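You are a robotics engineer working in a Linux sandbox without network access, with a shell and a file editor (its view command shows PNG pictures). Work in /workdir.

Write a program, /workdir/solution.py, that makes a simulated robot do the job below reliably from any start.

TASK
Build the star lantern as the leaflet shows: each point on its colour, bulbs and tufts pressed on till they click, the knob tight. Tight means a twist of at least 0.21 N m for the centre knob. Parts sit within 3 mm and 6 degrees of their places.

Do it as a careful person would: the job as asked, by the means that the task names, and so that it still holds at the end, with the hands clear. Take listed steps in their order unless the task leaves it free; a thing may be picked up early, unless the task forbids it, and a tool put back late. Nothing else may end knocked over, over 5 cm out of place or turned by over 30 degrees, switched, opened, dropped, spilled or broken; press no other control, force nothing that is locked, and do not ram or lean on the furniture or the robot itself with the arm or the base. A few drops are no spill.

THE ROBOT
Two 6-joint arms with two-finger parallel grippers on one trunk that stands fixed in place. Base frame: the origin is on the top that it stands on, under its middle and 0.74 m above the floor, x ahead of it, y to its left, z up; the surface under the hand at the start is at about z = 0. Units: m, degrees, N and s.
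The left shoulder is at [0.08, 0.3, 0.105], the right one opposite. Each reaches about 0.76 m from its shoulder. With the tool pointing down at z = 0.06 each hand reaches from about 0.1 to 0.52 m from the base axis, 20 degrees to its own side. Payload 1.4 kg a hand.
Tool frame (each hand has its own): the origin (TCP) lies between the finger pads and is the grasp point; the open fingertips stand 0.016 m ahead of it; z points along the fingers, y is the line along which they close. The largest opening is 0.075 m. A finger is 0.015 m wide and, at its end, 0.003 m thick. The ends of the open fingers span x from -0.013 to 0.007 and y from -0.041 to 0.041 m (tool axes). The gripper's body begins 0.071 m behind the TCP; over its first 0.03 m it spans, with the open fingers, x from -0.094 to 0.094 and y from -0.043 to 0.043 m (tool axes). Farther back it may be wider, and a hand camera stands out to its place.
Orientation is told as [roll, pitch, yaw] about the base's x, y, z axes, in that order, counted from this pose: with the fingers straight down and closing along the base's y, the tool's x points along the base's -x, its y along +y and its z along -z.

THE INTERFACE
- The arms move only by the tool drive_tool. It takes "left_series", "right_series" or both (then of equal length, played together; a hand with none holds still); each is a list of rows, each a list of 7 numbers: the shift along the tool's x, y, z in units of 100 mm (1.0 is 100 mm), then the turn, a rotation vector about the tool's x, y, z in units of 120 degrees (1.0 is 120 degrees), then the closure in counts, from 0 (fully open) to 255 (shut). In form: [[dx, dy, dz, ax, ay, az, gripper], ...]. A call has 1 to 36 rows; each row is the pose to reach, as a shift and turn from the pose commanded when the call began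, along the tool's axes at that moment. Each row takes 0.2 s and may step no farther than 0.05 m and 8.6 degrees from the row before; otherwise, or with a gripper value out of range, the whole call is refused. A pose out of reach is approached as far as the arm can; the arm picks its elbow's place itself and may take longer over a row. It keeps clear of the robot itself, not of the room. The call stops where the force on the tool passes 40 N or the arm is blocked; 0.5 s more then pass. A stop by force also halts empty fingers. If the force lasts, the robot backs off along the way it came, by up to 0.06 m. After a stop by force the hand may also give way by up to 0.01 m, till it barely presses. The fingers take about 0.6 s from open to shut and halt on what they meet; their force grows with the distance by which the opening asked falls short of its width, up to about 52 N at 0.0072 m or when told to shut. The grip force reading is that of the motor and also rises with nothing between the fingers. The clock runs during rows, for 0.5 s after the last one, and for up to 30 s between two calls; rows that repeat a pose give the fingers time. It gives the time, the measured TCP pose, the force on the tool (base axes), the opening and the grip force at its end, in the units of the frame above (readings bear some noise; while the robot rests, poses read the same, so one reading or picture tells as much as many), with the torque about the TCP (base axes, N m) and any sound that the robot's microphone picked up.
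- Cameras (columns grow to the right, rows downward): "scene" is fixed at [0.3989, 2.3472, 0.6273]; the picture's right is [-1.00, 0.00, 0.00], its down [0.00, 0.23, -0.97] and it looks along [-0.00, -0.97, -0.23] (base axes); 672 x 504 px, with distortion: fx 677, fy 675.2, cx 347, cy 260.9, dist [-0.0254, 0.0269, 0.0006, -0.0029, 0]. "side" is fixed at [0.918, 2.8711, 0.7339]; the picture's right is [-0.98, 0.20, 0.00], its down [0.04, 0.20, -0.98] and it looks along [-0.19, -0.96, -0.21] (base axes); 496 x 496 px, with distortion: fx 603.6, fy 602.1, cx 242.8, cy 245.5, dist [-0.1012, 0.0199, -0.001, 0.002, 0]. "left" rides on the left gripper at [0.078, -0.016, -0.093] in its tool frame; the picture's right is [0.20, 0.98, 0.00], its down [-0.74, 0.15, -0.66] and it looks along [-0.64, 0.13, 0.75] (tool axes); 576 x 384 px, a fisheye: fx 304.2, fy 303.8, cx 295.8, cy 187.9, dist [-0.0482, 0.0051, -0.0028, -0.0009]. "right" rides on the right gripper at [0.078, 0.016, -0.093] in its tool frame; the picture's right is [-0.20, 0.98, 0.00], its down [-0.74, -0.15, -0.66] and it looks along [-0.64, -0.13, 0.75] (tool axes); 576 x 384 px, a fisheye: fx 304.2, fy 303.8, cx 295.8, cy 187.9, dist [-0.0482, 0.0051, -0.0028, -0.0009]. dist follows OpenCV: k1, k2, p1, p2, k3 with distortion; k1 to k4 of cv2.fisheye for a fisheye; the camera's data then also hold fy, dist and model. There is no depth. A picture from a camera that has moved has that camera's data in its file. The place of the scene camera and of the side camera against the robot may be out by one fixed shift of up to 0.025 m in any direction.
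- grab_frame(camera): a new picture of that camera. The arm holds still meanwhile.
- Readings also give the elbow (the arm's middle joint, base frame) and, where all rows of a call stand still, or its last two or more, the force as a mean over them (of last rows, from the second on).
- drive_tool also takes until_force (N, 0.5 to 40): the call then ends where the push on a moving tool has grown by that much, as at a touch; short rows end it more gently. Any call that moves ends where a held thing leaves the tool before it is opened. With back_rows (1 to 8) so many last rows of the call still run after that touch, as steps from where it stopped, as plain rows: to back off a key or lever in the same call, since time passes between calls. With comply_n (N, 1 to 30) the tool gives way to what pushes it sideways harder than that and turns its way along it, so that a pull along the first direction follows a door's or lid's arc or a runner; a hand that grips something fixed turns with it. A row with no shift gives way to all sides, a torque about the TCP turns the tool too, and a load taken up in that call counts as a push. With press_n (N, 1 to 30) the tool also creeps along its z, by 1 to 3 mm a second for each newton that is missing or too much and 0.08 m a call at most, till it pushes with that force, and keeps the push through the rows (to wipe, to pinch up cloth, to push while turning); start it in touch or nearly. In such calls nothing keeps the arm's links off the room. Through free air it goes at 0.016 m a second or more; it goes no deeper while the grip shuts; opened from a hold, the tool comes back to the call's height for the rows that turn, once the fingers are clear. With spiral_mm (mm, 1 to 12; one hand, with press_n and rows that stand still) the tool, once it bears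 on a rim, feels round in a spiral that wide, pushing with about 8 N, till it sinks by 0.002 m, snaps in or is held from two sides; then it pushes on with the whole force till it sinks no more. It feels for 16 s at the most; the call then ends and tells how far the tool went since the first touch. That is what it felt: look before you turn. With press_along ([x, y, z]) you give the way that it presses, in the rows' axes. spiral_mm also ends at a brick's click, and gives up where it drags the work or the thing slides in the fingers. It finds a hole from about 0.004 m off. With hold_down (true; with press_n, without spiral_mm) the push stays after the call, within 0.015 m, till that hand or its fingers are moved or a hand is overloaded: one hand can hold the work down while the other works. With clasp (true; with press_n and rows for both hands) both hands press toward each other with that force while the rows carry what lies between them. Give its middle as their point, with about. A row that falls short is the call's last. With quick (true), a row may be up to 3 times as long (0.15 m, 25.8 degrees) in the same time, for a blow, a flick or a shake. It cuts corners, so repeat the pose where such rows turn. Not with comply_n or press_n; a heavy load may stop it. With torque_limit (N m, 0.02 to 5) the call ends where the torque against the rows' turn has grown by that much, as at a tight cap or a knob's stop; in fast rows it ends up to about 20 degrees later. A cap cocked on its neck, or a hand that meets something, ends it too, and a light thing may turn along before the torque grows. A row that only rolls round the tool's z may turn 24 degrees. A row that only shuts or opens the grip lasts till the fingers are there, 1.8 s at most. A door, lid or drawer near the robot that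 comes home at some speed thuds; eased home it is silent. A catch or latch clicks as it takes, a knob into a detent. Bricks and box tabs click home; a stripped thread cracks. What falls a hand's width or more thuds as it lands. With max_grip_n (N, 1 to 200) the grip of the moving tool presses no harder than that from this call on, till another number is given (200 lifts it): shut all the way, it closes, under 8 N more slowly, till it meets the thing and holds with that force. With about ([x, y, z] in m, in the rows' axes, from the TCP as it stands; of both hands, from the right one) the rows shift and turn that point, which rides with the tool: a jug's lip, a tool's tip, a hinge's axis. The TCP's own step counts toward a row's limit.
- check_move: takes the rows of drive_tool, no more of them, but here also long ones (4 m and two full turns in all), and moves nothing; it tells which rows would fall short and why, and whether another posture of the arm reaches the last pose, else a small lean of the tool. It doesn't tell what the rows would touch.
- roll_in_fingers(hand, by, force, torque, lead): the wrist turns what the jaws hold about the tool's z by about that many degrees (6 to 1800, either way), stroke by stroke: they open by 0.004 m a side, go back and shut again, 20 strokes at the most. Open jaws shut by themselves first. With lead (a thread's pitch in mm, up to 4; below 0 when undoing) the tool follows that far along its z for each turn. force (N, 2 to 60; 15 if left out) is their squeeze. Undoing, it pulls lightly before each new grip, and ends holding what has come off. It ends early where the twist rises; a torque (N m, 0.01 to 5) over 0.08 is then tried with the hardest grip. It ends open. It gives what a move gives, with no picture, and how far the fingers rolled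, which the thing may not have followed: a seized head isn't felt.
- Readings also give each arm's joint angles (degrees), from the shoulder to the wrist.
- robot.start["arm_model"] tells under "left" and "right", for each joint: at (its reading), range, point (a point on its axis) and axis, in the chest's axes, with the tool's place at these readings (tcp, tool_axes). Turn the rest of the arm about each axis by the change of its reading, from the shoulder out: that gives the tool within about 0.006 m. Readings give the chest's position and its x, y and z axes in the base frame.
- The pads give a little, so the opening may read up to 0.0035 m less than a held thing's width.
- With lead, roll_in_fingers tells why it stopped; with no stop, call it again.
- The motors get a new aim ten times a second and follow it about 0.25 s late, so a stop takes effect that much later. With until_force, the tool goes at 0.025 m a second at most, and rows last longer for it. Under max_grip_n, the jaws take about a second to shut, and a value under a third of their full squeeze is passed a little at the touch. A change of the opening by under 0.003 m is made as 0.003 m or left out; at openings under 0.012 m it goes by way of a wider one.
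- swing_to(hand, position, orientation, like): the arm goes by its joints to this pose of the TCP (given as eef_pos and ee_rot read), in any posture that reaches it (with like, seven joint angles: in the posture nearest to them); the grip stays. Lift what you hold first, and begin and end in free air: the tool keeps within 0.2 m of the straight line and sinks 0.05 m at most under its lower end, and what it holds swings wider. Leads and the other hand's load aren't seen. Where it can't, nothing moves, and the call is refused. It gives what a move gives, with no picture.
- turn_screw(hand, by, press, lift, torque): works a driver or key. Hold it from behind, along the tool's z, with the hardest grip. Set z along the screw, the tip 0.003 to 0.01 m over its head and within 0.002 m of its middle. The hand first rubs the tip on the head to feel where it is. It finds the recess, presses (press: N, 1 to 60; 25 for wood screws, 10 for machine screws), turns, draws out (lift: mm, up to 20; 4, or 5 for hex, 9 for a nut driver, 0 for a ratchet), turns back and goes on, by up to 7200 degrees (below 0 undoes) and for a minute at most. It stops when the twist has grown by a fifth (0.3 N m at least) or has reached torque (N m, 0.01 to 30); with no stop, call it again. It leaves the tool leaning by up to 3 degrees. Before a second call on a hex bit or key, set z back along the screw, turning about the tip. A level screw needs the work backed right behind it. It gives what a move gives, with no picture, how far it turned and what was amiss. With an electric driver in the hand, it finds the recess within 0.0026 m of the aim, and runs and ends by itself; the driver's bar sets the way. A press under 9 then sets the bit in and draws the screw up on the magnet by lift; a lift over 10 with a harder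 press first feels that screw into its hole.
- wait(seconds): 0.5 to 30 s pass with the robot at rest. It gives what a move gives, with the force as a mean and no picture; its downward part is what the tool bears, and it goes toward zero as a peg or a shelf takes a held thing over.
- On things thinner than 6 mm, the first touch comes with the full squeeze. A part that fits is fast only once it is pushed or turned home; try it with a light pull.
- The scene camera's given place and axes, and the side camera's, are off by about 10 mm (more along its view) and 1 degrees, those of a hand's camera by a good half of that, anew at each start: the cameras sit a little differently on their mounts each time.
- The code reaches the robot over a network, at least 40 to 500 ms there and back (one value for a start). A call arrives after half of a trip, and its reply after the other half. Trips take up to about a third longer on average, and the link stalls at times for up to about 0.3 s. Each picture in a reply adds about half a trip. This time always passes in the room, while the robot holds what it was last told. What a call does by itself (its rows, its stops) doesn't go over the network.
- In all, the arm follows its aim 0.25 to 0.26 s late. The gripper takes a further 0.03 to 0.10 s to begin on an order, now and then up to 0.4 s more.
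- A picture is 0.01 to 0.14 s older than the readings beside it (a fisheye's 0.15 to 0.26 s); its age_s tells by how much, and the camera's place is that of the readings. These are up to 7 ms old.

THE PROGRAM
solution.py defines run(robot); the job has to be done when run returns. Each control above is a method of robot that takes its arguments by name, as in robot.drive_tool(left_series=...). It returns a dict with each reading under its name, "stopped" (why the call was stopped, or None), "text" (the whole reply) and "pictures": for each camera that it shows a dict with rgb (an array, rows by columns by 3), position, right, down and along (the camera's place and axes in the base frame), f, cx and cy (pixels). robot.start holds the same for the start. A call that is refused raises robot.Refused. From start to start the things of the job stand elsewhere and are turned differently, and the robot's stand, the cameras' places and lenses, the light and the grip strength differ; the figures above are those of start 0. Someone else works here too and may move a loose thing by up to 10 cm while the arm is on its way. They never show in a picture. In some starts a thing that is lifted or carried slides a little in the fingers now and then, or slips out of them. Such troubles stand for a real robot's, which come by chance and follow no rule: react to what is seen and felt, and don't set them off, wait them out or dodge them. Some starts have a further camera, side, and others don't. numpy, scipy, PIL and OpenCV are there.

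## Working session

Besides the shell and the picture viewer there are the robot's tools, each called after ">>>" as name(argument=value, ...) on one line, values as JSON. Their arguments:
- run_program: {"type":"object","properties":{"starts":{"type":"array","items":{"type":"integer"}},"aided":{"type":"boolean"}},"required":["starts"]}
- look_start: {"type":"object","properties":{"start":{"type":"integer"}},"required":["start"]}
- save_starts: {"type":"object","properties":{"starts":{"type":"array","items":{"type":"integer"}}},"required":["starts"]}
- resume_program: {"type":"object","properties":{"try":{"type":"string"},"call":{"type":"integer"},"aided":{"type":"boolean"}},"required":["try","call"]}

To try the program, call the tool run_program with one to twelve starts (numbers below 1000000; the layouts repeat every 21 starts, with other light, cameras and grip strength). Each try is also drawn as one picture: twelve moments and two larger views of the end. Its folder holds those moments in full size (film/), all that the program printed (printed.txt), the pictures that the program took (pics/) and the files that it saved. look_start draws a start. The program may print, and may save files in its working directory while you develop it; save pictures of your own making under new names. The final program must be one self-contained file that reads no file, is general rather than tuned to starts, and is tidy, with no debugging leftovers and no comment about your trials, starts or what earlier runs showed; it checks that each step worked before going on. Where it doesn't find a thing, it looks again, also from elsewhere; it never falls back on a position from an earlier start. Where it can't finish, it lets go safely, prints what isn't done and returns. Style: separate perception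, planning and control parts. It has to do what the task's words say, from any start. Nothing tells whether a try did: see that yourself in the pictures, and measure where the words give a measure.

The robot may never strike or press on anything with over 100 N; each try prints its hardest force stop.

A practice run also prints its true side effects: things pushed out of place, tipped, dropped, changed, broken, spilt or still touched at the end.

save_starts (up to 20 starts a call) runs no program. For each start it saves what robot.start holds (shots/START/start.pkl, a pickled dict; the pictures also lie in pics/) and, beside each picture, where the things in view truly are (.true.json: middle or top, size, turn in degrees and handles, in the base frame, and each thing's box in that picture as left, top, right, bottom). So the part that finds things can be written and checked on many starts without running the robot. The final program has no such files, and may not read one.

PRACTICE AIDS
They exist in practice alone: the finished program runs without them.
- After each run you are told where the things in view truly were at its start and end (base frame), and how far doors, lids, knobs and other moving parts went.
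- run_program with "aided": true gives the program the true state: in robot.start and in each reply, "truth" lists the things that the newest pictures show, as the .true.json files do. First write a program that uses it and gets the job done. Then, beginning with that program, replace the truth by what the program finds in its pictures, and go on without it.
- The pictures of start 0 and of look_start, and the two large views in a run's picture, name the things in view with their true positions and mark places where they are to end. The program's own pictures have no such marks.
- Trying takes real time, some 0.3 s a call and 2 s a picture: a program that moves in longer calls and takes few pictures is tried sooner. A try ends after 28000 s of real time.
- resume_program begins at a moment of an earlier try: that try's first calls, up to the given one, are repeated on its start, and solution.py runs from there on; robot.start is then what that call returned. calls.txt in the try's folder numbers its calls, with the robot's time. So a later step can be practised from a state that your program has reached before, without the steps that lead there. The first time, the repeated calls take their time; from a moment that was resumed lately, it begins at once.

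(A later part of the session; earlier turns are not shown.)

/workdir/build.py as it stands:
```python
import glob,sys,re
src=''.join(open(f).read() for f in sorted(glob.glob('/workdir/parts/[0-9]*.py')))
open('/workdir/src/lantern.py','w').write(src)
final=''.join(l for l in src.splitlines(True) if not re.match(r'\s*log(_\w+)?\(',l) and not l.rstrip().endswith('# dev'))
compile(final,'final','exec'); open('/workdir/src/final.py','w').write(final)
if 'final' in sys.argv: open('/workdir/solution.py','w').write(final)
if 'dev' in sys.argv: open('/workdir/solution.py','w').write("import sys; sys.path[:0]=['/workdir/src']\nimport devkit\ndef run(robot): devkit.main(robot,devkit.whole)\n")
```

>>> run_program(starts=[66,68])

```text
start 66: the program ran to its end; ended at 1610 s after 970 calls; force stops 0; side effects: none; picture: runs/038_start66/film.png
truly, at the start (base frame, m): star frame middle [0.477, 0.171, 0.039], turned -131.0 degrees; red star point middle [0.636, 0.372, 0.032], turned 54.0 degrees; yellow star point middle [0.356, -0.035, 0.032], turned -34.0 degrees; green star point middle [0.773, 0.258, 0.032], turned 47.0 degrees; blue star point middle [0.562, 0.464, 0.032], turned 54.0 degrees; white star point middle [0.279, -0.119, 0.032], turned -42.0 degrees; centre rosette middle [0.2, -0.263, 0.009], turned -104.0 degrees; lantern bulb middle [0.225, 0.082, 0.022], turned -143.0 degrees; lantern bulb middle [0.192, 0.057, 0.022], turned -143.0 degrees; lantern bulb middle [0.158, 0.032, 0.022], turned -143.0 degrees; lantern bulb middle [0.124, 0.007, 0.022], turned -143.0 degrees; lantern bulb middle [0.091, -0.018, 0.022], turned -143.0 degrees; tinsel tuft middle [0.27, 0.244, 0.014], turned -122.0 degrees; tinsel tuft middle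 [0.265, 0.052, 0.014], turned -143.0 degrees; tinsel tuft middle [0.146, 0.112, 0.014], turned -120.0 degrees; tinsel tuft middle [0.184, -0.035, 0.014], turned -122.0 degrees
truly, at the end (base frame, m): star frame middle [0.477, 0.171, 0.039], turned -131.0 degrees; red star point middle [0.537, 0.119, 0.038], turned -41.0 degrees; yellow star point middle [0.439, 0.098, 0.038], turned -113.0 degrees; green star point middle [0.388, 0.183, 0.038], turned 175.0 degrees; blue star point middle [0.453, 0.257, 0.038], turned 103.0 degrees; white star point middle [0.544, 0.218, 0.038], turned 31.0 degrees; centre rosette middle [0.472, 0.175, 0.062], turned 30.0 degrees; tinsel tuft middle [0.37, 0.264, 0.025], turned -118.0 degrees; tinsel tuft middle [0.607, 0.163, 0.025], turned -134.0 degrees; tinsel tuft middle [0.356, 0.106, 0.025], turned -119.0 degrees; tinsel tuft middle [0.502, 0.043, 0.025], turned -79.0 degrees; tinsel tuft middle [0.525, 0.299, 0.025], turned -50.0 degrees; centre knob middle [0.472, 0.175, 0.081], turned -178.0 degrees; bulb block middle [0.158, 0.033, 0.008], turned -143.0 degrees
The lantern is built.

start 68: the program ran to its end; ended at 1433 s after 868 calls; force stops 0; side effects: none; picture: runs/038_start68/film.png
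truly, at the start (base frame, m): star frame middle [0.36, 0.282, 0.039], turned -91.0 degrees; red star point middle [0.341, 0.603, 0.032], turned 78.0 degrees; yellow star point middle [0.466, 0.063, 0.032], turned -3.0 degrees; green star point middle [0.456, 0.603, 0.032], turned 98.0 degrees; blue star point middle [0.195, 0.527, 0.032], turned 103.0 degrees; white star point middle [0.518, -0.057, 0.032], turned 2.0 degrees; centre rosette middle [0.397, -0.169, 0.009], turned -98.0 degrees; lantern bulb middle [0.129, 0.0, 0.022], turned -109.0 degrees; tinsel tuft middle [0.264, 0.081, 0.014], turned -95.0 degrees; tinsel tuft middle [0.358, 0.092, 0.014], turned -112.0 degrees; tinsel tuft middle [0.387, -0.046, 0.014], turned -99.0 degrees; tinsel tuft middle [0.269, 0.033, 0.014], turned -87.0 degrees; centre knob middle [0.247, -0.073, 0.011], turned -76.0 degrees; lantern leaflet middle [0.645, 0.369, 0.133], turned -86.0 degrees; bulb block middle [0.129, 0.0, 0.008], turned -109.0 degrees
truly, at the end (base frame, m): star frame middle [0.359, 0.282, 0.039], turned -92.0 degrees; red star point middle [0.438, 0.279, 0.038], turned -2.0 degrees; yellow star point middle [0.377, 0.201, 0.038], turned -74.0 degrees; green star point middle [0.283, 0.234, 0.038], turned -146.0 degrees; blue star point middle [0.286, 0.334, 0.038], turned 142.0 degrees; white star point middle [0.381, 0.362, 0.038], turned 70.0 degrees; centre rosette middle [0.352, 0.282, 0.062], turned -54.0 degrees; tinsel tuft middle [0.307, 0.155, 0.025], turned -85.0 degrees; tinsel tuft middle [0.314, 0.411, 0.025], turned -51.0 degrees; tinsel tuft middle [0.459, 0.2, 0.025], turned -77.0 degrees; tinsel tuft middle [0.217, 0.286, 0.025], turned 2.0 degrees; centre knob middle [0.352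, 0.282, 0.081], turned -147.0 degrees; bulb block middle [0.131, 0.003, 0.008], turned -109.0 degrees; lantern leaflet middle [0.645, 0.369, 0.133], turned -86.0 degrees
The lantern is built.
```

View /workdir/runs/038_start66/film.png

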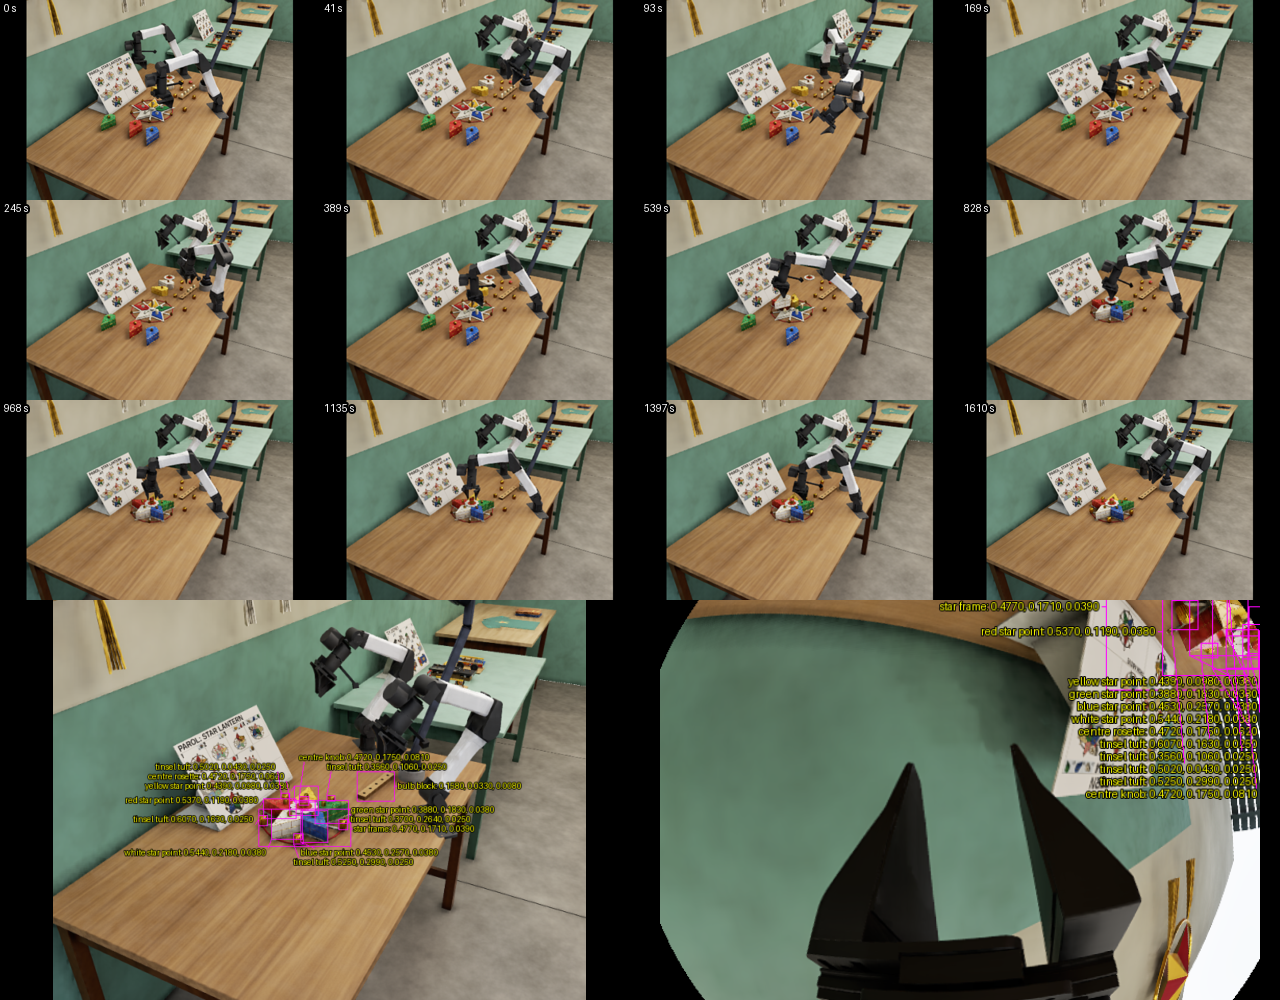

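```bash
cd /workdir && cp solution.py tmp/final_038.py && ls runs/038_start66 && cat runs/038_start66/printed.txt | tail; tail -3 runs/038_start66/calls.txt | cut -c1-200
```

```text
calls.txt
film
film.png
pics
printed.txt
solution.py
The lantern is built.
968 1605.8 s drive_tool
969 1605.9 s grab_frame
970 1610.2 s drive_tool
```

```bash
cd /workdir && python build.py dev && cat tmp/sum.py | head -40
```

```text
import sys,glob,re,os
for pat in sys.argv[1:]:
  for d in sorted(glob.glob(f'/workdir/runs/{pat}*')):
    if not os.path.exists(d+'/log.txt'): continue
    L=open(d+'/log.txt').read().splitlines(); print('#####',os.path.basename(d)); cur=''; out=[]
    bad={}
    for l in L:
        s=l.strip()
        if s.startswith('=='): cur=s
        elif s.startswith('dipped'): bad[cur]=bad.get(cur,0)+1
        if re.match(r'!!|TRUTH|SHORT|GIVE|DONE|SURVEY|Traceback|\w*Error|slide\? True|heard: (?!snap)|risen',s) or (s.startswith('STOP') and 'blocked' not in s): print('  ',s[:210], ('<'+cur[3:16]+'>') if s[:2] in('!!','sl','ST','he') else '')
    print('   retries:',[(k[3:14],k.split('@')[-1],v) for k,v in bad.items() if v>1],'bad fits',sum('good0' in l for l in L),'/',sum('fit #' in l for l in L),'forces',[int(L[i].split()[1]) for i in range(len(L)) if re.match(r'\s*pressed \d+ 1',L[i])],[l for l in L if l.startswith('checkpoint')][-1:])
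```

>>> run_program(starts=[64,67,69,70,73,77], aided=true)

```text
start 64: the program ran to its end; ended at 3014 s after 1502 calls; force stops 0; side effects: none; picture: runs/039_start64/film.png
truly, at the start (base frame, m): star frame middle [0.51, -0.065, 0.039], turned -179.0 degrees; red star point middle [0.786, -0.045, 0.032], turned 0.0 degrees; yellow star point middle [0.284, -0.149, 0.032], turned -86.0 degrees; green star point middle [0.765, -0.179, 0.032], turned 1.0 degrees; blue star point middle [0.741, 0.077, 0.032], turned 0.0 degrees; white star point middle [0.179, -0.225, 0.032], turned -96.0 degrees; centre rosette middle [0.066, -0.129, 0.009], turned 170.0 degrees; lantern bulb middle [0.313, 0.097, 0.022], turned 158.0 degrees; lantern bulb middle [0.274, 0.113, 0.022], turned 158.0 degrees; lantern bulb middle [0.236, 0.129, 0.022], turned 158.0 degrees; lantern bulb middle [0.197, 0.145, 0.022], turned 158.0 degrees; lantern bulb middle [0.158, 0.161, 0.022], turned 158.0 degrees; tinsel tuft middle [0.298, 0.024, 0.014], turned -151.0 degrees; tinsel tuft middle [0.234, 0.016, 0.014], turned -176.0 degrees; tinsel tuft middle [0.153, 0.041, 0.014], turned 168.0 degrees; tinsel tuft middle [0.154, -0.052, 0.014], turned 166.0 degrees
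truly, at the end (base frame, m): star frame middle [0.444, -0.08, 0.039], turned -175.0 degrees; red star point middle [0.452, -0.158, 0.038], turned -85.0 degrees; yellow star point middle [0.366, -0.108, 0.038], turned -157.0 degrees; green star point middle [0.388, -0.009, 0.038], turned 131.0 degrees; blue star point middle [0.487, -0.001, 0.038], turned 59.0 degrees; white star point middle [0.527, -0.092, 0.038], turned -12.0 degrees; centre rosette middle [0.444, -0.074, 0.062], turned 144.0 degrees; lantern bulb middle [0.4, -0.024, 0.03], turned 169.0 degrees; lantern bulb middle [0.478, -0.017, 0.03], turned 128.0 degrees; lantern bulb middle [0.383, -0.1, 0.03], turned 165.0 degrees; lantern bulb middle [0.45, -0.139, 0.03], turned 74.0 degrees; tinsel tuft middle [0.533, -0.175, 0.025], turned 175.0 degrees; tinsel tuft middle [0.234, 0.016, 0.014], turned -176.0 degrees; tinsel tuft middle [0.312, -0.044, 0.025], turned 126.0 degrees; tinsel tuft middle [0.375, -0.19, 0.025], turned 104.0 degrees; tinsel tuft middle [0.044, 0.071, 0.014], turned -166.0 degrees

start 67: the program ran to its end; ended at 1620 s after 916 calls; force stops 0; side effects: none; picture: runs/039_start67/film.png
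truly, at the start (base frame, m): star frame middle [0.489, 0.174, 0.039], turned -137.0 degrees; red star point middle [0.648, 0.372, 0.032], turned 53.0 degrees; yellow star point middle [0.339, -0.039, 0.032], turned -41.0 degrees; green star point middle [0.755, 0.302, 0.032], turned 54.0 degrees; blue star point middle [0.421, 0.486, 0.032], turned 47.0 degrees; white star point middle [0.294, -0.148, 0.032], turned -43.0 degrees; centre rosette middle [0.185, -0.205, 0.009], turned -138.0 degrees; lantern bulb middle [0.176, 0.214, 0.022], turned -142.0 degrees; lantern bulb middle [0.143, 0.188, 0.022], turned -142.0 degrees; lantern bulb middle [0.109, 0.162, 0.022], turned -142.0 degrees; lantern bulb middle [0.076, 0.136, 0.022], turned -142.0 degrees; tinsel tuft middle [0.303, 0.095, 0.014], turned -104.0 degrees; tinsel tuft middle [0.192, 0.057, 0.014], turned -141.0 degrees; tinsel tuft middle [0.243, 0.02, 0.014], turned -109.0 degrees; tinsel tuft middle [0.121, 0.057, 0.014], turned -144.0 degrees; tinsel tuft middle [0.111, -0.125, 0.014], turned -131.0 degrees
truly, at the end (base frame, m): star frame middle [0.476, 0.194, 0.039], turned -140.0 degrees; red star point middle [0.526, 0.133, 0.038], turned -50.0 degrees; yellow star point middle [0.427, 0.128, 0.038], turned -122.0 degrees; green star point middle [0.39, 0.22, 0.038], turned 166.0 degrees; blue star point middle [0.466, 0.284, 0.038], turned 94.0 degrees; white star point middle [0.55, 0.23, 0.038], turned 22.0 degrees; centre rosette middle [0.472, 0.199, 0.062], turned -84.0 degrees; tinsel tuft middle [0.544, 0.313, 0.025], turned -62.0 degrees; tinsel tuft middle [0.48, 0.064, 0.025], turned -105.0 degrees; tinsel tuft middle [0.602, 0.165, 0.025], turned -34.0 degrees; tinsel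 tuft middle [0.346, 0.149, 0.025], turned -94.0 degrees; tinsel tuft middle [0.386, 0.303, 0.025], turned -16.0 degrees; centre knob middle [0.472, 0.199, 0.081], turned 142.0 degrees; bulb block middle [0.109, 0.163, 0.008], turned -142.0 degrees

start 69: the program ran to its end; ended at 2555 s after 1157 calls; force stops 0; side effects: none; picture: runs/039_start69/film.png
truly, at the start (base frame, m): star frame middle [0.472, 0.172, 0.039], turned -131.0 degrees; red star point middle [0.666, 0.378, 0.032], turned 45.0 degrees; yellow star point middle [0.417, -0.093, 0.032], turned -50.0 degrees; green star point middle [0.75, 0.296, 0.032], turned 25.0 degrees; blue star point middle [0.43, 0.474, 0.032], turned 20.0 degrees; white star point middle [0.247, -0.11, 0.032], turned -45.0 degrees; centre rosette middle [0.194, -0.224, 0.009], turned -128.0 degrees; lantern bulb middle [0.232, 0.107, 0.022], turned -159.0 degrees; lantern bulb middle [0.193, 0.092, 0.022], turned -159.0 degrees; lantern bulb middle [0.153, 0.077, 0.022], turned -159.0 degrees; lantern bulb middle [0.114, 0.062, 0.022], turned -159.0 degrees; lantern bulb middle [0.075, 0.048, 0.022], turned -159.0 degrees; tinsel tuft middle [0.328, 0.013, 0.014], turned -121.0 degrees; tinsel tuft middle [0.302, -0.044, 0.014], turned -124.0 degrees; tinsel tuft middle [0.257, 0.019, 0.014], turned -120.0 degrees; tinsel tuft middle [0.197, -0.012, 0.014], turned -139.0 degrees
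truly, at the end (base frame, m): star frame middle [0.446, 0.183, 0.039], turned -131.0 degrees; red star point middle [0.505, 0.132, 0.038], turned -41.0 degrees; yellow star point middle [0.408, 0.111, 0.038], turned -113.0 degrees; green star point middle [0.357, 0.195, 0.038], turned 175.0 degrees; blue star point middle [0.422, 0.269, 0.038], turned 103.0 degrees; white star point middle [0.513, 0.23, 0.038], turned 31.0 degrees; centre rosette middle [0.441, 0.187, 0.062], turned -78.0 degrees; tinsel tuft middle [0.576, 0.175, 0.025], turned -125.0 degrees; tinsel tuft middle [0.471, 0.056, 0.025], turned -97.0 degrees; tinsel tuft middle [0.494, 0.312, 0.025], turned -53.0 degrees; tinsel tuft middle [0.34, 0.276, 0.025], turned -75.0 degrees; tinsel tuft middle [0.325, 0.118, 0.025], turned -76.0 degrees; centre knob middle [0.441, 0.187, 0.081], turned 159.0 degrees; bulb block middle [0.152, 0.08, 0.008], turned -159.0 degrees

start 70: the program ran to its end; ended at 1824 s after 985 calls; force stops 0; side effects: none; picture: runs/039_start70/film.png
truly, at the start (base frame, m): star frame middle [0.466, 0.185, 0.039], turned -132.0 degrees; red star point middle [0.636, 0.367, 0.032], turned 49.0 degrees; yellow star point middle [0.379, -0.041, 0.032], turned -50.0 degrees; green star point middle [0.734, 0.285, 0.032], turned 50.0 degrees; blue star point middle [0.578, 0.484, 0.032], turned 56.0 degrees; white star point middle [0.304, -0.154, 0.032], turned -42.0 degrees; centre rosette middle [0.185, -0.232, 0.009], turned -120.0 degrees; lantern bulb middle [0.154, 0.079, 0.022], turned -109.0 degrees; lantern bulb middle [0.141, 0.04, 0.022], turned -109.0 degrees; lantern bulb middle [0.127, 0.0, 0.022], turned -109.0 degrees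; tinsel tuft middle [0.284, 0.055, 0.014], turned -141.0 degrees; tinsel tuft middle [0.24, -0.044, 0.014], turned -126.0 degrees; tinsel tuft middle [0.235, 0.024, 0.014], turned -127.0 degrees; tinsel tuft middle [0.195, -0.084, 0.014], turned -135.0 degrees; tinsel tuft middle [0.131, -0.153, 0.014], turned -173.0 degrees; centre knob middle [0.021, -0.108, 0.011], turned -168.0 degrees
truly, at the end (base frame, m): star frame middle [0.466, 0.184, 0.039], turned -131.0 degrees; red star point middle [0.525, 0.132, 0.038], turned -41.0 degrees; yellow star point middle [0.427, 0.111, 0.038], turned -113.0 degrees; green star point middle [0.378, 0.196, 0.038], turned 175.0 degrees; blue star point middle [0.443, 0.271, 0.038], turned 102.0 degrees; white star point middle [0.534, 0.231, 0.038], turned 30.0 degrees; centre rosette middle [0.461, 0.188, 0.062], turned -55.0 degrees; lantern bulb middle [0.435, 0.127, 0.03], turned -56.0 degrees; lantern bulb middle [0.51, 0.144, 0.03], turned -45.0 degrees; lantern bulb middle [0.447, 0.252, 0.03], turned -21.0 degrees; tinsel tuft middle [0.345, 0.119, 0.025], turned -127.0 degrees; tinsel tuft middle [0.595, 0.175, 0.025], turned -117.0 degrees; tinsel tuft middle [0.36, 0.277, 0.025], turned -48.0 degrees; tinsel tuft middle [0.515, 0.312, 0.025], turned -54.0 degrees; tinsel tuft middle [0.49, 0.056, 0.025], turned -100.0 degrees; centre knob middle [0.461, 0.188, 0.081], turned 82.0 degrees

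start 73: the program ran to its end; ended at 1530 s after 844 calls; force stops 0; side effects: none; picture: runs/039_start73/film.png
truly, at the start (base frame, m): star frame middle [0.292, 0.361, 0.039], turned -85.0 degrees; red star point middle [0.295, 0.608, 0.032], turned 95.0 degrees; yellow star point middle [0.389, 0.116, 0.032], turned -10.0 degrees; green star point middle [0.436, 0.617, 0.032], turned 87.0 degrees; blue star point middle [0.188, 0.663, 0.032], turned 97.0 degrees; white star point middle [0.424, -0.004, 0.032], turned -3.0 degrees; centre rosette middle [0.404, -0.122, 0.009], turned -119.0 degrees; tinsel tuft middle [0.23, 0.142, 0.014], turned -64.0 degrees; tinsel tuft middle [0.289, 0.152, 0.014], turned -87.0 degrees; tinsel tuft middle [0.221, 0.083, 0.014], turned -97.0 degrees; tinsel tuft middle [0.238, 0.013, 0.014], turned -100.0 degrees; tinsel tuft middle [0.254, -0.089, 0.014], turned -63.0 degrees; centre knob middle [0.184, 0.017, 0.011], turned -92.0 degrees; lantern leaflet middle [0.603, 0.411, 0.133], turned -92.0 degrees; bulb block middle [0.104, 0.053, 0.008], turned -75.0 degrees
truly, at the end (base frame, m): star frame middle [0.323, 0.409, 0.039], turned -84.0 degrees; red star point middle [0.402, 0.417, 0.038], turned 6.0 degrees; yellow star point middle [0.351, 0.331, 0.038], turned -67.0 degrees; green star point middle [0.253, 0.353, 0.038], turned -139.0 degrees; blue star point middle [0.244, 0.452, 0.038], turned 149.0 degrees; white star point middle [0.336, 0.491, 0.038], turned 78.0 degrees; centre rosette middle [0.316, 0.409, 0.062], turned -24.0 degrees; tinsel tuft middle [0.182, 0.395, 0.025], turned 32.0 degrees; tinsel tuft middle [0.417, 0.498, 0.025], turned -30.0 degrees; tinsel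 tuft middle [0.263, 0.532, 0.025], turned 16.0 degrees; tinsel tuft middle [0.287, 0.276, 0.025], turned -22.0 degrees; tinsel tuft middle [0.433, 0.34, 0.025], turned -3.0 degrees; centre knob middle [0.316, 0.408, 0.081], turned -152.0 degrees; lantern leaflet middle [0.603, 0.411, 0.133], turned -92.0 degrees; bulb block middle [0.104, 0.053, 0.008], turned -75.0 degrees

start 77: the program ran to its end; ended at 1686 s after 865 calls; force stops 0; side effects: none; picture: runs/039_start77/film.png
truly, at the start (base frame, m): star frame middle [0.298, 0.363, 0.039], turned -91.0 degrees; red star point middle [0.29, 0.613, 0.032], turned 96.0 degrees; yellow star point middle [0.389, 0.147, 0.032], turned -1.0 degrees; green star point middle [0.458, 0.635, 0.032], turned 69.0 degrees; blue star point middle [0.171, 0.614, 0.032], turned 103.0 degrees; white star point middle [0.356, 0.019, 0.032], turned 0.0 degrees; centre rosette middle [0.406, -0.125, 0.009], turned -73.0 degrees; tinsel tuft middle [0.265, 0.181, 0.014], turned -91.0 degrees; tinsel tuft middle [0.248, 0.113, 0.014], turned -111.0 degrees; tinsel tuft middle [0.245, 0.023, 0.014], turned -78.0 degrees; tinsel tuft middle [0.215, -0.029, 0.014], turned -107.0 degrees; tinsel tuft middle [0.273, -0.065, 0.014], turned -69.0 degrees; lantern leaflet middle [0.578, 0.286, 0.133], turned -87.0 degrees; bulb block middle [0.124, 0.061, 0.008], turned -83.0 degrees
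truly, at the end (base frame, m): star frame middle [0.293, 0.449, 0.039], turned -90.0 degrees; red star point middle [0.372, 0.449, 0.038], turned 0.0 degrees; yellow star point middle [0.313, 0.369, 0.038], turned -73.0 degrees; green star point middle [0.218, 0.4, 0.038], turned -144.0 degrees; blue star point middle [0.218, 0.5, 0.038], turned 144.0 degrees; white star point middle [0.314, 0.53, 0.038], turned 72.0 degrees; centre rosette middle [0.286, 0.449, 0.062], turned 1.0 degrees; tinsel tuft middle [0.396, 0.528, 0.025], turned -55.0 degrees; tinsel tuft middle [0.151, 0.45, 0.025], turned -66.0 degrees; tinsel tuft middle [0.244, 0.321, 0.025], turned -6.0 degrees; tinsel tuft middle [0.245, 0.578, 0.025], turned 0.0 degrees; centre knob middle [0.286, 0.449, 0.081], turned -88.0 degrees; lantern leaflet middle [0.578, 0.286, 0.133], turned -87.0 degrees; bulb block middle [0.124, 0.063, 0.008], turned -83.0 degrees
```

```bash
cd /workdir && python tmp/sum.py 039 | cut -c1-220
```

```text
##### 039_start64
   SURVEY leaflet [ 0.2  -0.01] 0, red  1, whit 1, blue 2, gree 0, yell 1, rose 1, knob 1, tuft 1, tuft 1, tuft 1, tuft 1, tuft 114, bulb 0, bulb 42, bulb 1, bulb 0, bulb 0 
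   TRUTH yellow star point [0.43, -0.086, 0.038] -161.0 tilt 0 [0.006, 0.069] 
   TRUTH star frame [0.482, -0.078, 0.039] -174.0 tilt 0 [-0.001, 0.078] 
   TRUTH yellow star point [0.404, -0.106, 0.038] -155.0 tilt 0 [0.006, 0.069] 
   TRUTH red star point [0.713, -0.101, 0.032] 3.0 tilt 0 [0.0, 0.063] 
   TRUTH red star point [0.249, -0.076, 0.032] 6.0 tilt 0 [0.0, 0.063] 
   TRUTH red star point [0.491, -0.156, 0.038] -84.0 tilt 0 [0.006, 0.069] 
   !! TROUBLE there is no free way for the arm @366 <white point r>
   !! TROUBLE there is no free way for the arm @368 <white point r>
   TRUTH white star point [0.284, -0.139, 0.032] -44.0 tilt 0 [0.0, 0.063] 
   SHORT [-0.75  1.84 -4.21  2.01 -1.25 -1.3 ] 
   TRUTH white star point [0.564, -0.089, 0.038] -11.0 tilt 0 [0.006, 0.069] 
   SHORT [-0.8  -1.3   5.73 -4.9   0.64  0.3 ] 
   !! TROUBLE the fingers did not close on the blue point @445 <blue point le>
   TRUTH blue star point [0.288, -0.133, 0.032] -29.0 tilt 0 [0.0, 0.063] 
   TRUTH green star point [0.283, -0.065, 0.032] 57.0 tilt 0 [0.0, 0.063] 
   TRUTH green star point [0.424, -0.008, 0.038] 132.0 tilt 0 [0.006, 0.069] 
   risen 0.79 
   TRUTH star frame [0.444, -0.08, 0.039] -175.0 tilt 0 [-0.001, 0.078] 
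   TRUTH red star point [0.452, -0.158, 0.038] -85.0 tilt 0 [0.006, 0.069] 
   TRUTH yellow star point [0.366, -0.108, 0.038] -157.0 tilt 0 [0.006, 0.069] 
   TRUTH green star point [0.388, -0.009, 0.038] 131.0 tilt 0 [0.006, 0.069] 
   TRUTH blue star point [0.487, -0.001, 0.038] 59.0 tilt 0 [0.006, 0.069] 
   TRUTH white star point [0.527, -0.092, 0.038] -12.0 tilt 0 [0.006, 0.069] 
   SHORT [ 0.62  3.04 -3.26 -4.45  0.92 -1.39] 
   !! TROUBLE the frame is not to be seen @1058 <slide right [>
   SHORT [-9.28 -4.99  4.98 -4.08  6.   15.32] 
   !! TROUBLE the frame is not to be seen @1084 <slide right [>
   !! TROUBLE the frame is not to be seen @1108 <slide right [>
   !! TROUBLE the frame is not to be seen @1132 <slide right [>
   !! TROUBLE the frame is not to be seen @1156 <slide right [>
   !! TROUBLE the frame is not to be seen @1180 <slide right [>
   !! TROUBLE the frame is not to be seen @1204 <slide right [>
   !! TROUBLE the frame is not to be seen @1231 <slide right [>
   !! TROUBLE the frame is not to be seen @1255 <slide right [>
   !! TROUBLE the frame is not to be seen @1280 <slide right [>
   !! TROUBLE the frame is not to be seen @1304 <slide right [>
   !! TROUBLE the frame is not to be seen @1328 <slide right [>
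   !! TROUBLE the frame is not to be seen @1352 <slide right [>
   !! TROUBLE the frame is not to be seen @1376 <slide right [>
   !! TROUBLE the frame is not to be seen @1400 <slide right [>
   !! TROUBLE the frame is not to be seen @1424 <slide right [>
   !! TROUBLE the frame is not to be seen @1448 <slide right [>
   !! TROUBLE the frame is not to be seen @1472 <slide right [>
   !! TROUBLE the frame is not to be seen @1496 <slide right [>
   GIVE UP the tuft fails again and again ['tuft', 'tuft'] 
   retries: [('bulb left c', '112', 2), ('bulb right ', '204', 2), ('tuft right ', '936', 2)] bad fits 14 / 802 forces [22, 22, 22, 27, 16, 10, 10, 10] ['checkpoint 1002 left 2 cpu 192']
##### 039_start67
   SURVEY leaflet [ 0.2  -0.01] 1, red  0, whit 1, blue 1, gree 0, yell 1, rose 1, knob 999, tuft 1, tuft 1, tuft 1, tuft 1, tuft 1, bulb 1, bulb 1, bulb 0, bulb 1, bulb 42 
   TRUTH star frame [0.476, 0.194, 0.039] -140.0 tilt 0 [-0.001, 0.078] 
   TRUTH yellow star point [0.426, 0.128, 0.038] -123.0 tilt 0 [0.006, 0.069] 
   SHORT [-0.62 -0.12  3.81 -3.38 -0.86 -0.59] 
   TRUTH red star point [0.517, 0.177, 0.263] -45.0 tilt 86 [0.202, 0.324] 
   TRUTH red star point [0.526, 0.134, 0.038] -50.0 tilt 0 [0.006, 0.069] 
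   TRUTH white star point [0.549, 0.23, 0.038] 22.0 tilt 0 [0.006, 0.069] 
   TRUTH blue star point [0.466, 0.284, 0.038] 93.0 tilt 0 [0.006, 0.069] 
   TRUTH green star point [0.399, 0.442, 0.032] 104.0 tilt 0 [0.0, 0.063] 
   TRUTH green star point [0.39, 0.221, 0.038] 166.0 tilt 0 [0.006, 0.069] 
   risen 0.58 
   SHORT [-0.34  2.83 -4.15  2.42 -1.17 -0.96] 
   DONE 
   retries: [('tuft left c', '783', 2), ('tuft left c', '868', 2)] bad fits 23 / 689 forces [32, 22, 27, 22, 27, 16, 16, 16, 10, 10] ['checkpoint 915 left 0 cpu 142']
##### 039_start69
   SURVEY leaflet [0.2  0.04] -3, red  0, whit 1, blue 1, gree 0, yell 2, rose 0, knob 999, tuft 2, tuft 71, tuft 1, tuft 2, tuft 1, bulb 1, bulb 1, bulb 0, bulb 2, bulb 2 
   TRUTH yellow star point [0.435, 0.099, 0.038] -113.0 tilt 0 [0.006, 0.069] 
   TRUTH red star point [0.604, 0.19, 0.156] -60.0 tilt 66 [0.081, 0.232] 
   TRUTH red star point [0.532, 0.121, 0.038] -40.0 tilt 0 [0.006, 0.069] 
   TRUTH white star point [0.539, 0.219, 0.038] 31.0 tilt 0 [0.006, 0.069] 
   TRUTH blue star point [0.448, 0.259, 0.038] 103.0 tilt 0 [0.006, 0.069] 
   TRUTH green star point [0.393, 0.427, 0.032] 83.0 tilt 0 [0.0, 0.063] 
   TRUTH green star point [0.383, 0.184, 0.038] 175.0 tilt 0 [0.006, 0.069] 
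   risen 0.37 
   TRUTH star frame [0.446, 0.183, 0.039] -131.0 tilt 0 [-0.001, 0.078] 
   TRUTH red star point [0.505, 0.132, 0.038] -41.0 tilt 0 [0.006, 0.069] 
   TRUTH yellow star point [0.408, 0.111, 0.038] -113.0 tilt 0 [0.006, 0.069] 
   TRUTH green star point [0.357, 0.195, 0.038] 175.0 tilt 0 [0.006, 0.069] 
   TRUTH blue star point [0.422, 0.269, 0.038] 103.0 tilt 0 [0.006, 0.069] 
   TRUTH white star point [0.513, 0.23, 0.038] 31.0 tilt 0 [0.006, 0.069] 
   !! TROUBLE the frame is not to be seen @924 <slide left [0>
   !! TROUBLE the frame is not to be seen @949 <slide left [0>
   !! TROUBLE the frame is not to be seen @973 <slide left [0>
   !! TROUBLE the frame is not to be seen @997 <slide left [0>
   !! TROUBLE the frame is not to be seen @1022 <slide left [0>
   SHORT [ 0.04  2.13 -3.57  0.08  1.15  0.6 ] 
   !! TROUBLE the frame is not to be seen @1048 <slide left [0>
   !! TROUBLE the frame is not to be seen @1073 <slide left [0>
   !! TROUBLE the frame is not to be seen @1097 <slide left [0>
   DONE 
   retries: [('tuft left c', '817', 2)] bad fits 8 / 696 forces [27, 27, 27, 27, 16, 16, 16, 16, 10, 16] ['checkpoint 1156 left 0 cpu 318']
##### 039_start70
   SURVEY leaflet [ 0.21 -0.04] 1, red  2, whit 2, blue 2, gree 1, yell 1, rose 3, knob 999, tuft 1, tuft 95, tuft 2, tuft 3, tuft 3, bulb 2, bulb 2, bulb 2, bulb 1, bulb 2 
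   TRUTH yellow star point [0.326, -0.054, 0.032] -47.0 tilt 0 [0.0, 0.063] 
   !! TROUBLE the yellow point is not where it was @267 <yellow point >
   slide? True [-0.69  2.11 -0.36  0.11  0.48 -0.38] <yellow point >
   TRUTH yellow star point [0.428, 0.112, 0.038] -114.0 tilt 0 [0.006, 0.069] 
   TRUTH red star point [0.525, 0.133, 0.038] -41.0 tilt 0 [0.006, 0.069] 
   TRUTH white star point [0.534, 0.232, 0.038] 30.0 tilt 0 [0.006, 0.069] 
   TRUTH blue star point [0.444, 0.273, 0.038] 102.0 tilt 0 [0.006, 0.069] 
   TRUTH green star point [0.352, 0.0, 0.032] 22.0 tilt 0 [0.0, 0.063] 
   TRUTH green star point [0.378, 0.198, 0.038] 174.0 tilt 0 [0.006, 0.069] 
   risen 0.61 
   DONE 
   retries: [('tuft left c', '878', 5)] bad fits 39 / 741 forces [27, 22, 22, 27, 27, 16, 16, 16, 16, 10] ['checkpoint 984 left 0 cpu 190']
##### 039_start73
   SHORT [  0.16   3.19   1.41 -10.82   6.03   4.16] 
   SURVEY leaflet [ 0.2  -0.17] -7, red  3, whit 1, blue 4, gree 1, yell 1, rose 2, knob 1, tuft 1, tuft 1, tuft 1, tuft 1, tuft 1, bulb 999, bulb 999, bulb 999, bulb 999, bulb 999 
   TRUTH yellow star point [0.319, 0.282, 0.038] -67.0 tilt 0 [0.006, 0.069] 
   TRUTH red star point [0.371, 0.368, 0.038] 5.0 tilt 0 [0.006, 0.069] 
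   TRUTH white star point [0.304, 0.443, 0.038] 77.0 tilt 0 [0.006, 0.069] 
   TRUTH blue star point [0.213, 0.404, 0.038] 149.0 tilt 0 [0.006, 0.069] 
   TRUTH green star point [0.156, 0.553, 0.032] 175.0 tilt 0 [0.0, 0.063] 
   TRUTH green star point [0.222, 0.305, 0.038] -139.0 tilt 0 [0.006, 0.069] 
   !! TROUBLE the rosette has come down beside its seat @419 <rosette left >
   risen 2.25 
   TRUTH star frame [0.323, 0.409, 0.039] -84.0 tilt 0 [-0.001, 0.078] 
   TRUTH red star point [0.402, 0.417, 0.038] 6.0 tilt 0 [0.006, 0.069] 
   TRUTH yellow star point [0.351, 0.331, 0.038] -67.0 tilt 0 [0.006, 0.069] 
   TRUTH green star point [0.253, 0.353, 0.038] -139.0 tilt 0 [0.006, 0.069] 
   TRUTH blue star point [0.244, 0.452, 0.038] 149.0 tilt 0 [0.006, 0.069] 
   TRUTH white star point [0.336, 0.491, 0.038] 77.0 tilt 0 [0.006, 0.069] 
   DONE 
   retries: [('rosette lef', '401', 2)] bad fits 6 / 617 forces [22, 27, 22, 22, 22, 16, 16, 10, 16, 16] ['checkpoint 843 left 0 cpu 159']
##### 039_start77
   SHORT [-61.69   3.24  -9.58  29.6    4.18 -25.57] 
   SHORT [-13.13   1.8  -10.27  40.43  11.21 -63.98] 
   !! frame moved in survey @51 <>
   SHORT [-22.85   1.88 -14.84  40.67   9.98 -22.  ] 
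   SURVEY leaflet [ 0.2  -0.08] 6, red  2, whit 2, blue 1, gree 3, yell 1, rose 3, knob 999, tuft 0, tuft 2, tuft 1, tuft 1, tuft 1, bulb 1, bulb 41, bulb 127, bulb 85, bulb 43 
   TRUTH yellow star point [0.318, 0.282, 0.038] -74.0 tilt 0 [0.006, 0.069] 
   TRUTH red star point [0.379, 0.361, 0.038] -1.0 tilt 0 [0.006, 0.069] 
   TRUTH white star point [0.321, 0.443, 0.038] 71.0 tilt 0 [0.006, 0.069] 
   TRUTH blue star point [0.225, 0.415, 0.038] 143.0 tilt 0 [0.006, 0.069] 
   TRUTH green star point [0.149, 0.55, 0.032] 169.0 tilt 0 [0.0, 0.063] 
   TRUTH green star point [0.224, 0.315, 0.038] -145.0 tilt 0 [0.006, 0.069] 
   risen 2.21 
   TRUTH star frame [0.293, 0.449, 0.039] -90.0 tilt 0 [-0.001, 0.078] 
   TRUTH red star point [0.372, 0.449, 0.038] 0.0 tilt 0 [0.006, 0.069] 
   TRUTH yellow star point [0.313, 0.369, 0.038] -73.0 tilt 0 [0.006, 0.069] 
   TRUTH green star point [0.218, 0.4, 0.038] -144.0 tilt 0 [0.006, 0.069] 
   TRUTH blue star point [0.218, 0.5, 0.038] 144.0 tilt 0 [0.006, 0.069] 
   TRUTH white star point [0.314, 0.53, 0.038] 72.0 tilt 0 [0.006, 0.069] 
   DONE 
   retries: [] bad fits 2 / 606 forces [27, 22, 27, 32, 22, 16, 16, 10, 16, 16] ['checkpoint 864 left 0 cpu 163']
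```

```bash
cd /workdir && cat parts/45_search.py
```

```text
# =============================================================================
# Perception: finding things and keeping track of them
# =============================================================================

AREA = (-0.15, 0.95), (-0.65, 0.85)
IN_BLOCK, SMALL, LARGE = 6 * MM, 0.02, 0.1
NEW_SPREAD = np.array([0.008, 0.008, 0.0003, 0.002, 0.002, 0.1])
FALLEN_SPREAD = np.array([5 * MM, 5 * MM, 0.5 * MM, 0.2 * DEG, 0.2 * DEG, 15 * DEG])
LEANING_SPREAD = np.array([5 * MM, 5 * MM, 4 * MM, 8 * DEG, 8 * DEG, 15 * DEG])
SLIDE_SPREAD = np.array([3 * MM, 0.2 * MM, 3 * MM, 0.5 * DEG, 5 * DEG, 3 * DEG])
HEADINGS = np.arange(0, 360, 15) * DEG
TURNS = pose(rot=turn(2, HEADINGS))


def in_block(thing):
    upright = thing.kind == "bulb" and not thing.holder and lean_of(thing.pose) < 15 * DEG
    return upright and abs(thing.pose[2, 3] - IN_BLOCK) < 3 * MM


def table_grid(step, area=AREA):
    x, y = np.meshgrid(*[np.arange(low, high, step) for low, high in area])
    return np.c_[x.ravel(), y.ravel(), np.zeros(x.size)]


def votes(world, views, spots, places):
    """How well colour spots agree with the views, for each place (-0.5 to 0.5). Of a stack of spots the palest counts."""
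    total, weight = np.zeros(len(places)), np.full(len(places), 0.4)
    count = sum(len(points) for points, _ in spots)
    for view in views:
        distance = np.linalg.norm(places[:, :3, 3] - world.camera(view)[:3, 3], axis=1)
        nearness = np.minimum(0.3 / distance, 1.2) ** 2 / count
        for points, colour in spots:
            pixels, seen = world.in_sight(view, apply(places, points.reshape(-1, 3)).reshape(len(places), len(points), -1, 3))
            shares, seen = view.picture.sample(view.picture.colours[COLOURS.index(colour)], pixels).min(2), seen.all(2)
            total += nearness * (seen * (shares - 0.5)).sum(1)
            weight += nearness * seen.sum(1)
    return total / weight


def over_cloud(points, cloud, margin):
    """Which points lie over a convex cloud, or within margin of it."""
    sides = half_spaces(cloud[:, :2])
    return (points[:, :2] @ sides[:, :2].T + sides[:, 2]).max(1) < margin


def taken(things, points, margin=0.0):
    """Which points lie over one of these things, or within margin of it."""
    out = np.zeros(len(points), bool)
    for thing in things:
        for body in [circle(0.145)] if thing.kind == "frame" else thing.shape.bodies:
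            out |= over_cloud(points, apply(thing.pose, body), margin)
    return out


def on_top(things, cells):
    """The cells, lifted onto whatever of these things stands there."""
    for cloud in (apply(thing.pose, body) for thing in things for body in thing.shape.bodies):
        cells = np.maximum(cells, np.where(over_cloud(cells, cloud, 0)[:, None], [-9, -9, cloud[:, 2].max()], -9))
    return cells


def appearance(thing, rest):
    """A thing in a resting pose: a key spot near its middle, its colour spots, and spots close by and far off that lack its colour."""
    shape, eye = thing.shape, apply(inverse(rest), 10 * UP[None])[0]
    spots = [(p[~hidden(p + 2 * MM * unit(eye), eye, shape.faces)], c) for p, c in shape.spots]
    spots = [(apply(rest, p), c) for p, c in spots if len(p) and c not in ["dark"] + [part.colour for part in thing.mounted]]
    spots += [(apply(part.seat, p), c) for part in thing.landmarks[1:] for p, c in part.shape.spots]
    points, colour = min(spots, key=lambda group: np.hypot(*group[0].T[:2]).min())
    key = (circle(0.008, 0.02, 3), "white") if thing.kind == "frame" else (points[[np.hypot(*points.T[:2]).argmin()]] * UP, colour)
    corners = apply(rest, shape.corners)
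    rim, directions = along(outline(corners * [1, 1, 0], UP), shape.radius / 2.5)
    rim, height = rim + np.cross(directions, UP) * (2 * MM + grid_step(thing) / 2), corners[:, 2].max()
    wide = circle(np.hypot(*corners.T[:2]).max() + 0.4 * height, 0.3 * height, 12)
    return key, spots, (np.stack([rim, rim + UP * height], 1), colour), (wide, colour)


def candidates(world, views, thing, rest, cells):
    """The likeliest places of a thing that lies in a resting pose on one of the cells, best first."""
    shape, step = thing.shape, grid_step(thing)
    key, spots, close, wide = appearance(thing, rest)
    turning = not shape.round or abs(rest[2, 2]) < 0.5
    terms = [(1, spots + shape.halo)] + ([] if shape.radius > LARGE else [(-0.6, [close]), (-0.8 * shape.round, [wide])])

    def merit(places, stride=1):
        return sum(weight * votes(world, views, [(p[::stride], c) for p, c in group], places) for weight, group in terms if weight)

    score = votes(world, views, [key], pose(cells)) + (len(thing.landmarks) > 1) if len(cells) else np.zeros(0)
    cells, score = cells[score > 0], score[score > 0]
    if not len(cells):
        return
    if shape.radius < LARGE:
        score -= votes(world, views, [(wide[0][::2], wide[1])], pose(cells))
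    cells = cells[np.argsort(-score)[:2500 if shape.radius > LARGE else 500]]
    places = (pose(cells[:, None]) @ TURNS[:None if turning else 1]).reshape(-1, 4, 4)
    for stride in (4, 1):
        score = merit(places, stride)
        best = np.argsort(-score)[:600]
        places, score = places[best], score[best]
    nearby = np.array(list(itertools.product((-1, -0.5, 0, 0.5, 1), repeat=3))) * [step, step, 12 * DEG * turning]
    nearby, found = flat_pose(*np.unique(nearby, axis=0).T), []
    for place in places[score > 0.05]:
        if all(np.linalg.norm(difference(place, other) * [1, 1, 1, 0, 0, 2 * step * (not shape.round)]) > 3 * step for other in found):
            found.append(place)
            score = merit(place @ nearby)
            weights = np.exp(70 * (score - score.max()))
            middle = np.average(np.c_[nearby[:, :2, 3], yaw_of(nearby)], axis=0, weights=weights)
            yield place @ flat_pose(*middle)


def grid_step(thing):
    return np.clip(thing.shape.radius / 3.5, 3.5 * MM, 15 * MM)


def expected(world, view, thing):
    """Whether enough of a thing should show in a view to be worth a fit."""
    place = world.relative(view, thing)[0]
    if np.linalg.norm(place[:3, 3]) > min(0.3 + 8 * thing.shape.radius, 0.8):
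        return False
    points = apply(place, thing.shape.edges(inverse(place)[:3, 3])[0][::3])
    seen = view.picture.inside(view.picture.project(points))
    seen[seen] = ~world.cover(view, thing)(points[seen])
    return seen.mean() > (0.06 if thing.mounted else 0.3 if thing.shape.radius > 0.1 or thing.seat is not None else 0.55)


def track(world, view, thing):
    """Fits a thing in a view, and takes the fit in if it is good. A held part may have slid."""
    def slid():
        return np.linalg.norm(np.cross(fit.twist[:3], unit(fit.start[:3, 3]))) > 1.5 * MM or np.linalg.norm(fit.twist[3:]) > 5 * DEG

    fit, slopes = world.fit(view, thing)
    if thing.holder and (slid() or not fit.good):
        before, first = world.snapshot(), fit
        world.loosen(thing, SLIDE_SPREAD)
        fit, slopes = world.fit(view, thing)
        if not (fit.good and slid() and fit.match > max(0.7, first.match - 0.03)):
            world.restore(before)
            fit = first
        log("slide?", fit is not first, fit.twist * ([1000] * 3 + [1 / DEG] * 3))
    log_fit(world, view, thing, fit)
    if fit.good:
        world.correct(slopes, fit.info, fit.pull)
    return fit


def confirm(world, views, thing):
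    """Fits a thing in the views that should show it, the nearest first."""
    pairs = [(view, part) for view in views for part in thing.landmarks if expected(world, view, part)]
    pairs.sort(key=lambda pair: np.linalg.norm(world.relative(*pair)[0][:3, 3]))
    return [track(world, view, part) for view, part in pairs]


def buried(world, thing):
    """Whether the core of a loose part reaches into a thing that is no smaller."""
    corners = apply(thing.pose, thing.shape.corners)
    core = 0.4 * corners + 0.6 * corners.mean(0)
    others = [t for t in world.standing(but=thing) if t.kind not in ("frame", "block") and t.shape.radius >= thing.shape.radius]
    return thing.seat is None and any((apply(inverse(t.pose), core) @ faces[:, :3].T + faces[:, 3]).max(1).min() < -MM
                                      for t in others for faces in t.shape.faces)


def try_at(world, views, thing, place, spread):
    """Puts a thing at a place and fits it in the views; once more from there if only some of them agree."""
    before = world.snapshot()
    world.put(thing, place, spread)
    fits = confirm(world, views, thing)
    if len({fit.good for fit in fits}) < 2:
        return fits
    place = thing.pose
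    world.restore(before)
    world.put(thing, place, spread)
    return confirm(world, views, thing)


def proof(world, views, thing, place, spread):
    """By how much the views bear out a thing near a place; above 0 if they do."""
    before = world.snapshot()
    fits = try_at(world, views, thing, place, spread)
    agreed, impossible = sum(fit.good for fit in fits), buried(world, thing)
    world.restore(before)
    if impossible or not fits:
        return -1.0
    match = (sum(fit.match for fit in fits) + 0.275) / (len(fits) + 0.5) - 0.25 * max(0.7 - np.mean([fit.tint for fit in fits]), 0)
    doubtful = 3 * agreed <= len(fits) or agreed < min(len(views), 2) - (agreed == len(fits))
    return match - (0.5 if thing.shape.radius > LARGE else 0.69) - 0.5 * doubtful


def usual_places(world, views, thing, cells, count):
    """Places at which a thing may stand on the table, or a bulb in its block."""
    others = [t for t in world.standing(but=thing) if t.kind != "block" and t.shape.radius >= thing.shape.radius]
    rest = pose(UP * IN_BLOCK * (thing.kind == "bulb"))
    for place in itertools.islice(candidates(world, views, thing, rest, cells[~taken(others, cells, 6 * MM)]), count):
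        yield place @ rest


def fallen_places(world, views, thing, cells, count):
    """Places at which a thing may lie in any of its rests, on the table or on top of other things."""
    others = world.standing(but=thing)
    cells = cells[~taken([t for t in others if t.kind == "leaflet" or t.shape.radius < SMALL], cells, 4 * MM)]
    cells = on_top([t for t in others if t.kind != "leaflet"], cells)
    for seat in SEATS[thing.name] if thing.kind in RESTING else ():
        yield next(t for t in others if t.kind == "frame").pose @ seat
    for rest in [pose()] + thing.shape.rests:
        spins = TURNS[::3] if thing.shape.round and abs(rest[2, 2]) < 0.5 else TURNS[:1]
        for place in itertools.islice(candidates(world, views, thing, rest, cells), count):
            yield from place @ spins @ rest


def offers_for(world, views, thing, area, count, fallen):
    """Places at which a thing may be, as (merit, pose, spread), the best first."""
    def rated(places, spread, handicap):
        return [(proof(world, views, thing, place, spread) - handicap, place, spread) for place in places]

    cells = table_grid(grid_step(thing), area)
    offers = rated(usual_places(world, views, thing, cells, count + 4), NEW_SPREAD * [1, 1, 1, 1, 1, not thing.shape.round], 0)
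    if fallen:
        offers += rated(fallen_places(world, views, thing, cells, count + 2), FALLEN_SPREAD, 0.02)
        offers += rated([offer[1] for offer in sorted(offers, key=lambda offer: -offer[0])[:count + 7]], LEANING_SPREAD, 0.07)
    return sorted(offers, key=lambda offer: -offer[0])


def find(world, views, things, area=AREA, fallen=False):
    """Looks for things of one kind in the views, and takes those that they bear out best into the world."""
    missing = [thing for thing in things if thing.pose is None]
    offers = offers_for(world, views, missing[0], area, len(missing), fallen) if missing else []
    log_offers(offers)
    for merit, place, spread in offers:
        if merit > 0 and missing:
            before = world.snapshot()
            try_at(world, views, missing[0], place, spread)
            if buried(world, missing[0]):
                world.restore(before)
            else:
                missing.pop(0)
    for thing in world.standing():
        if thing.shape.radius < SMALL and buried(world, thing):
            world.forget(thing)
    return not missing
```

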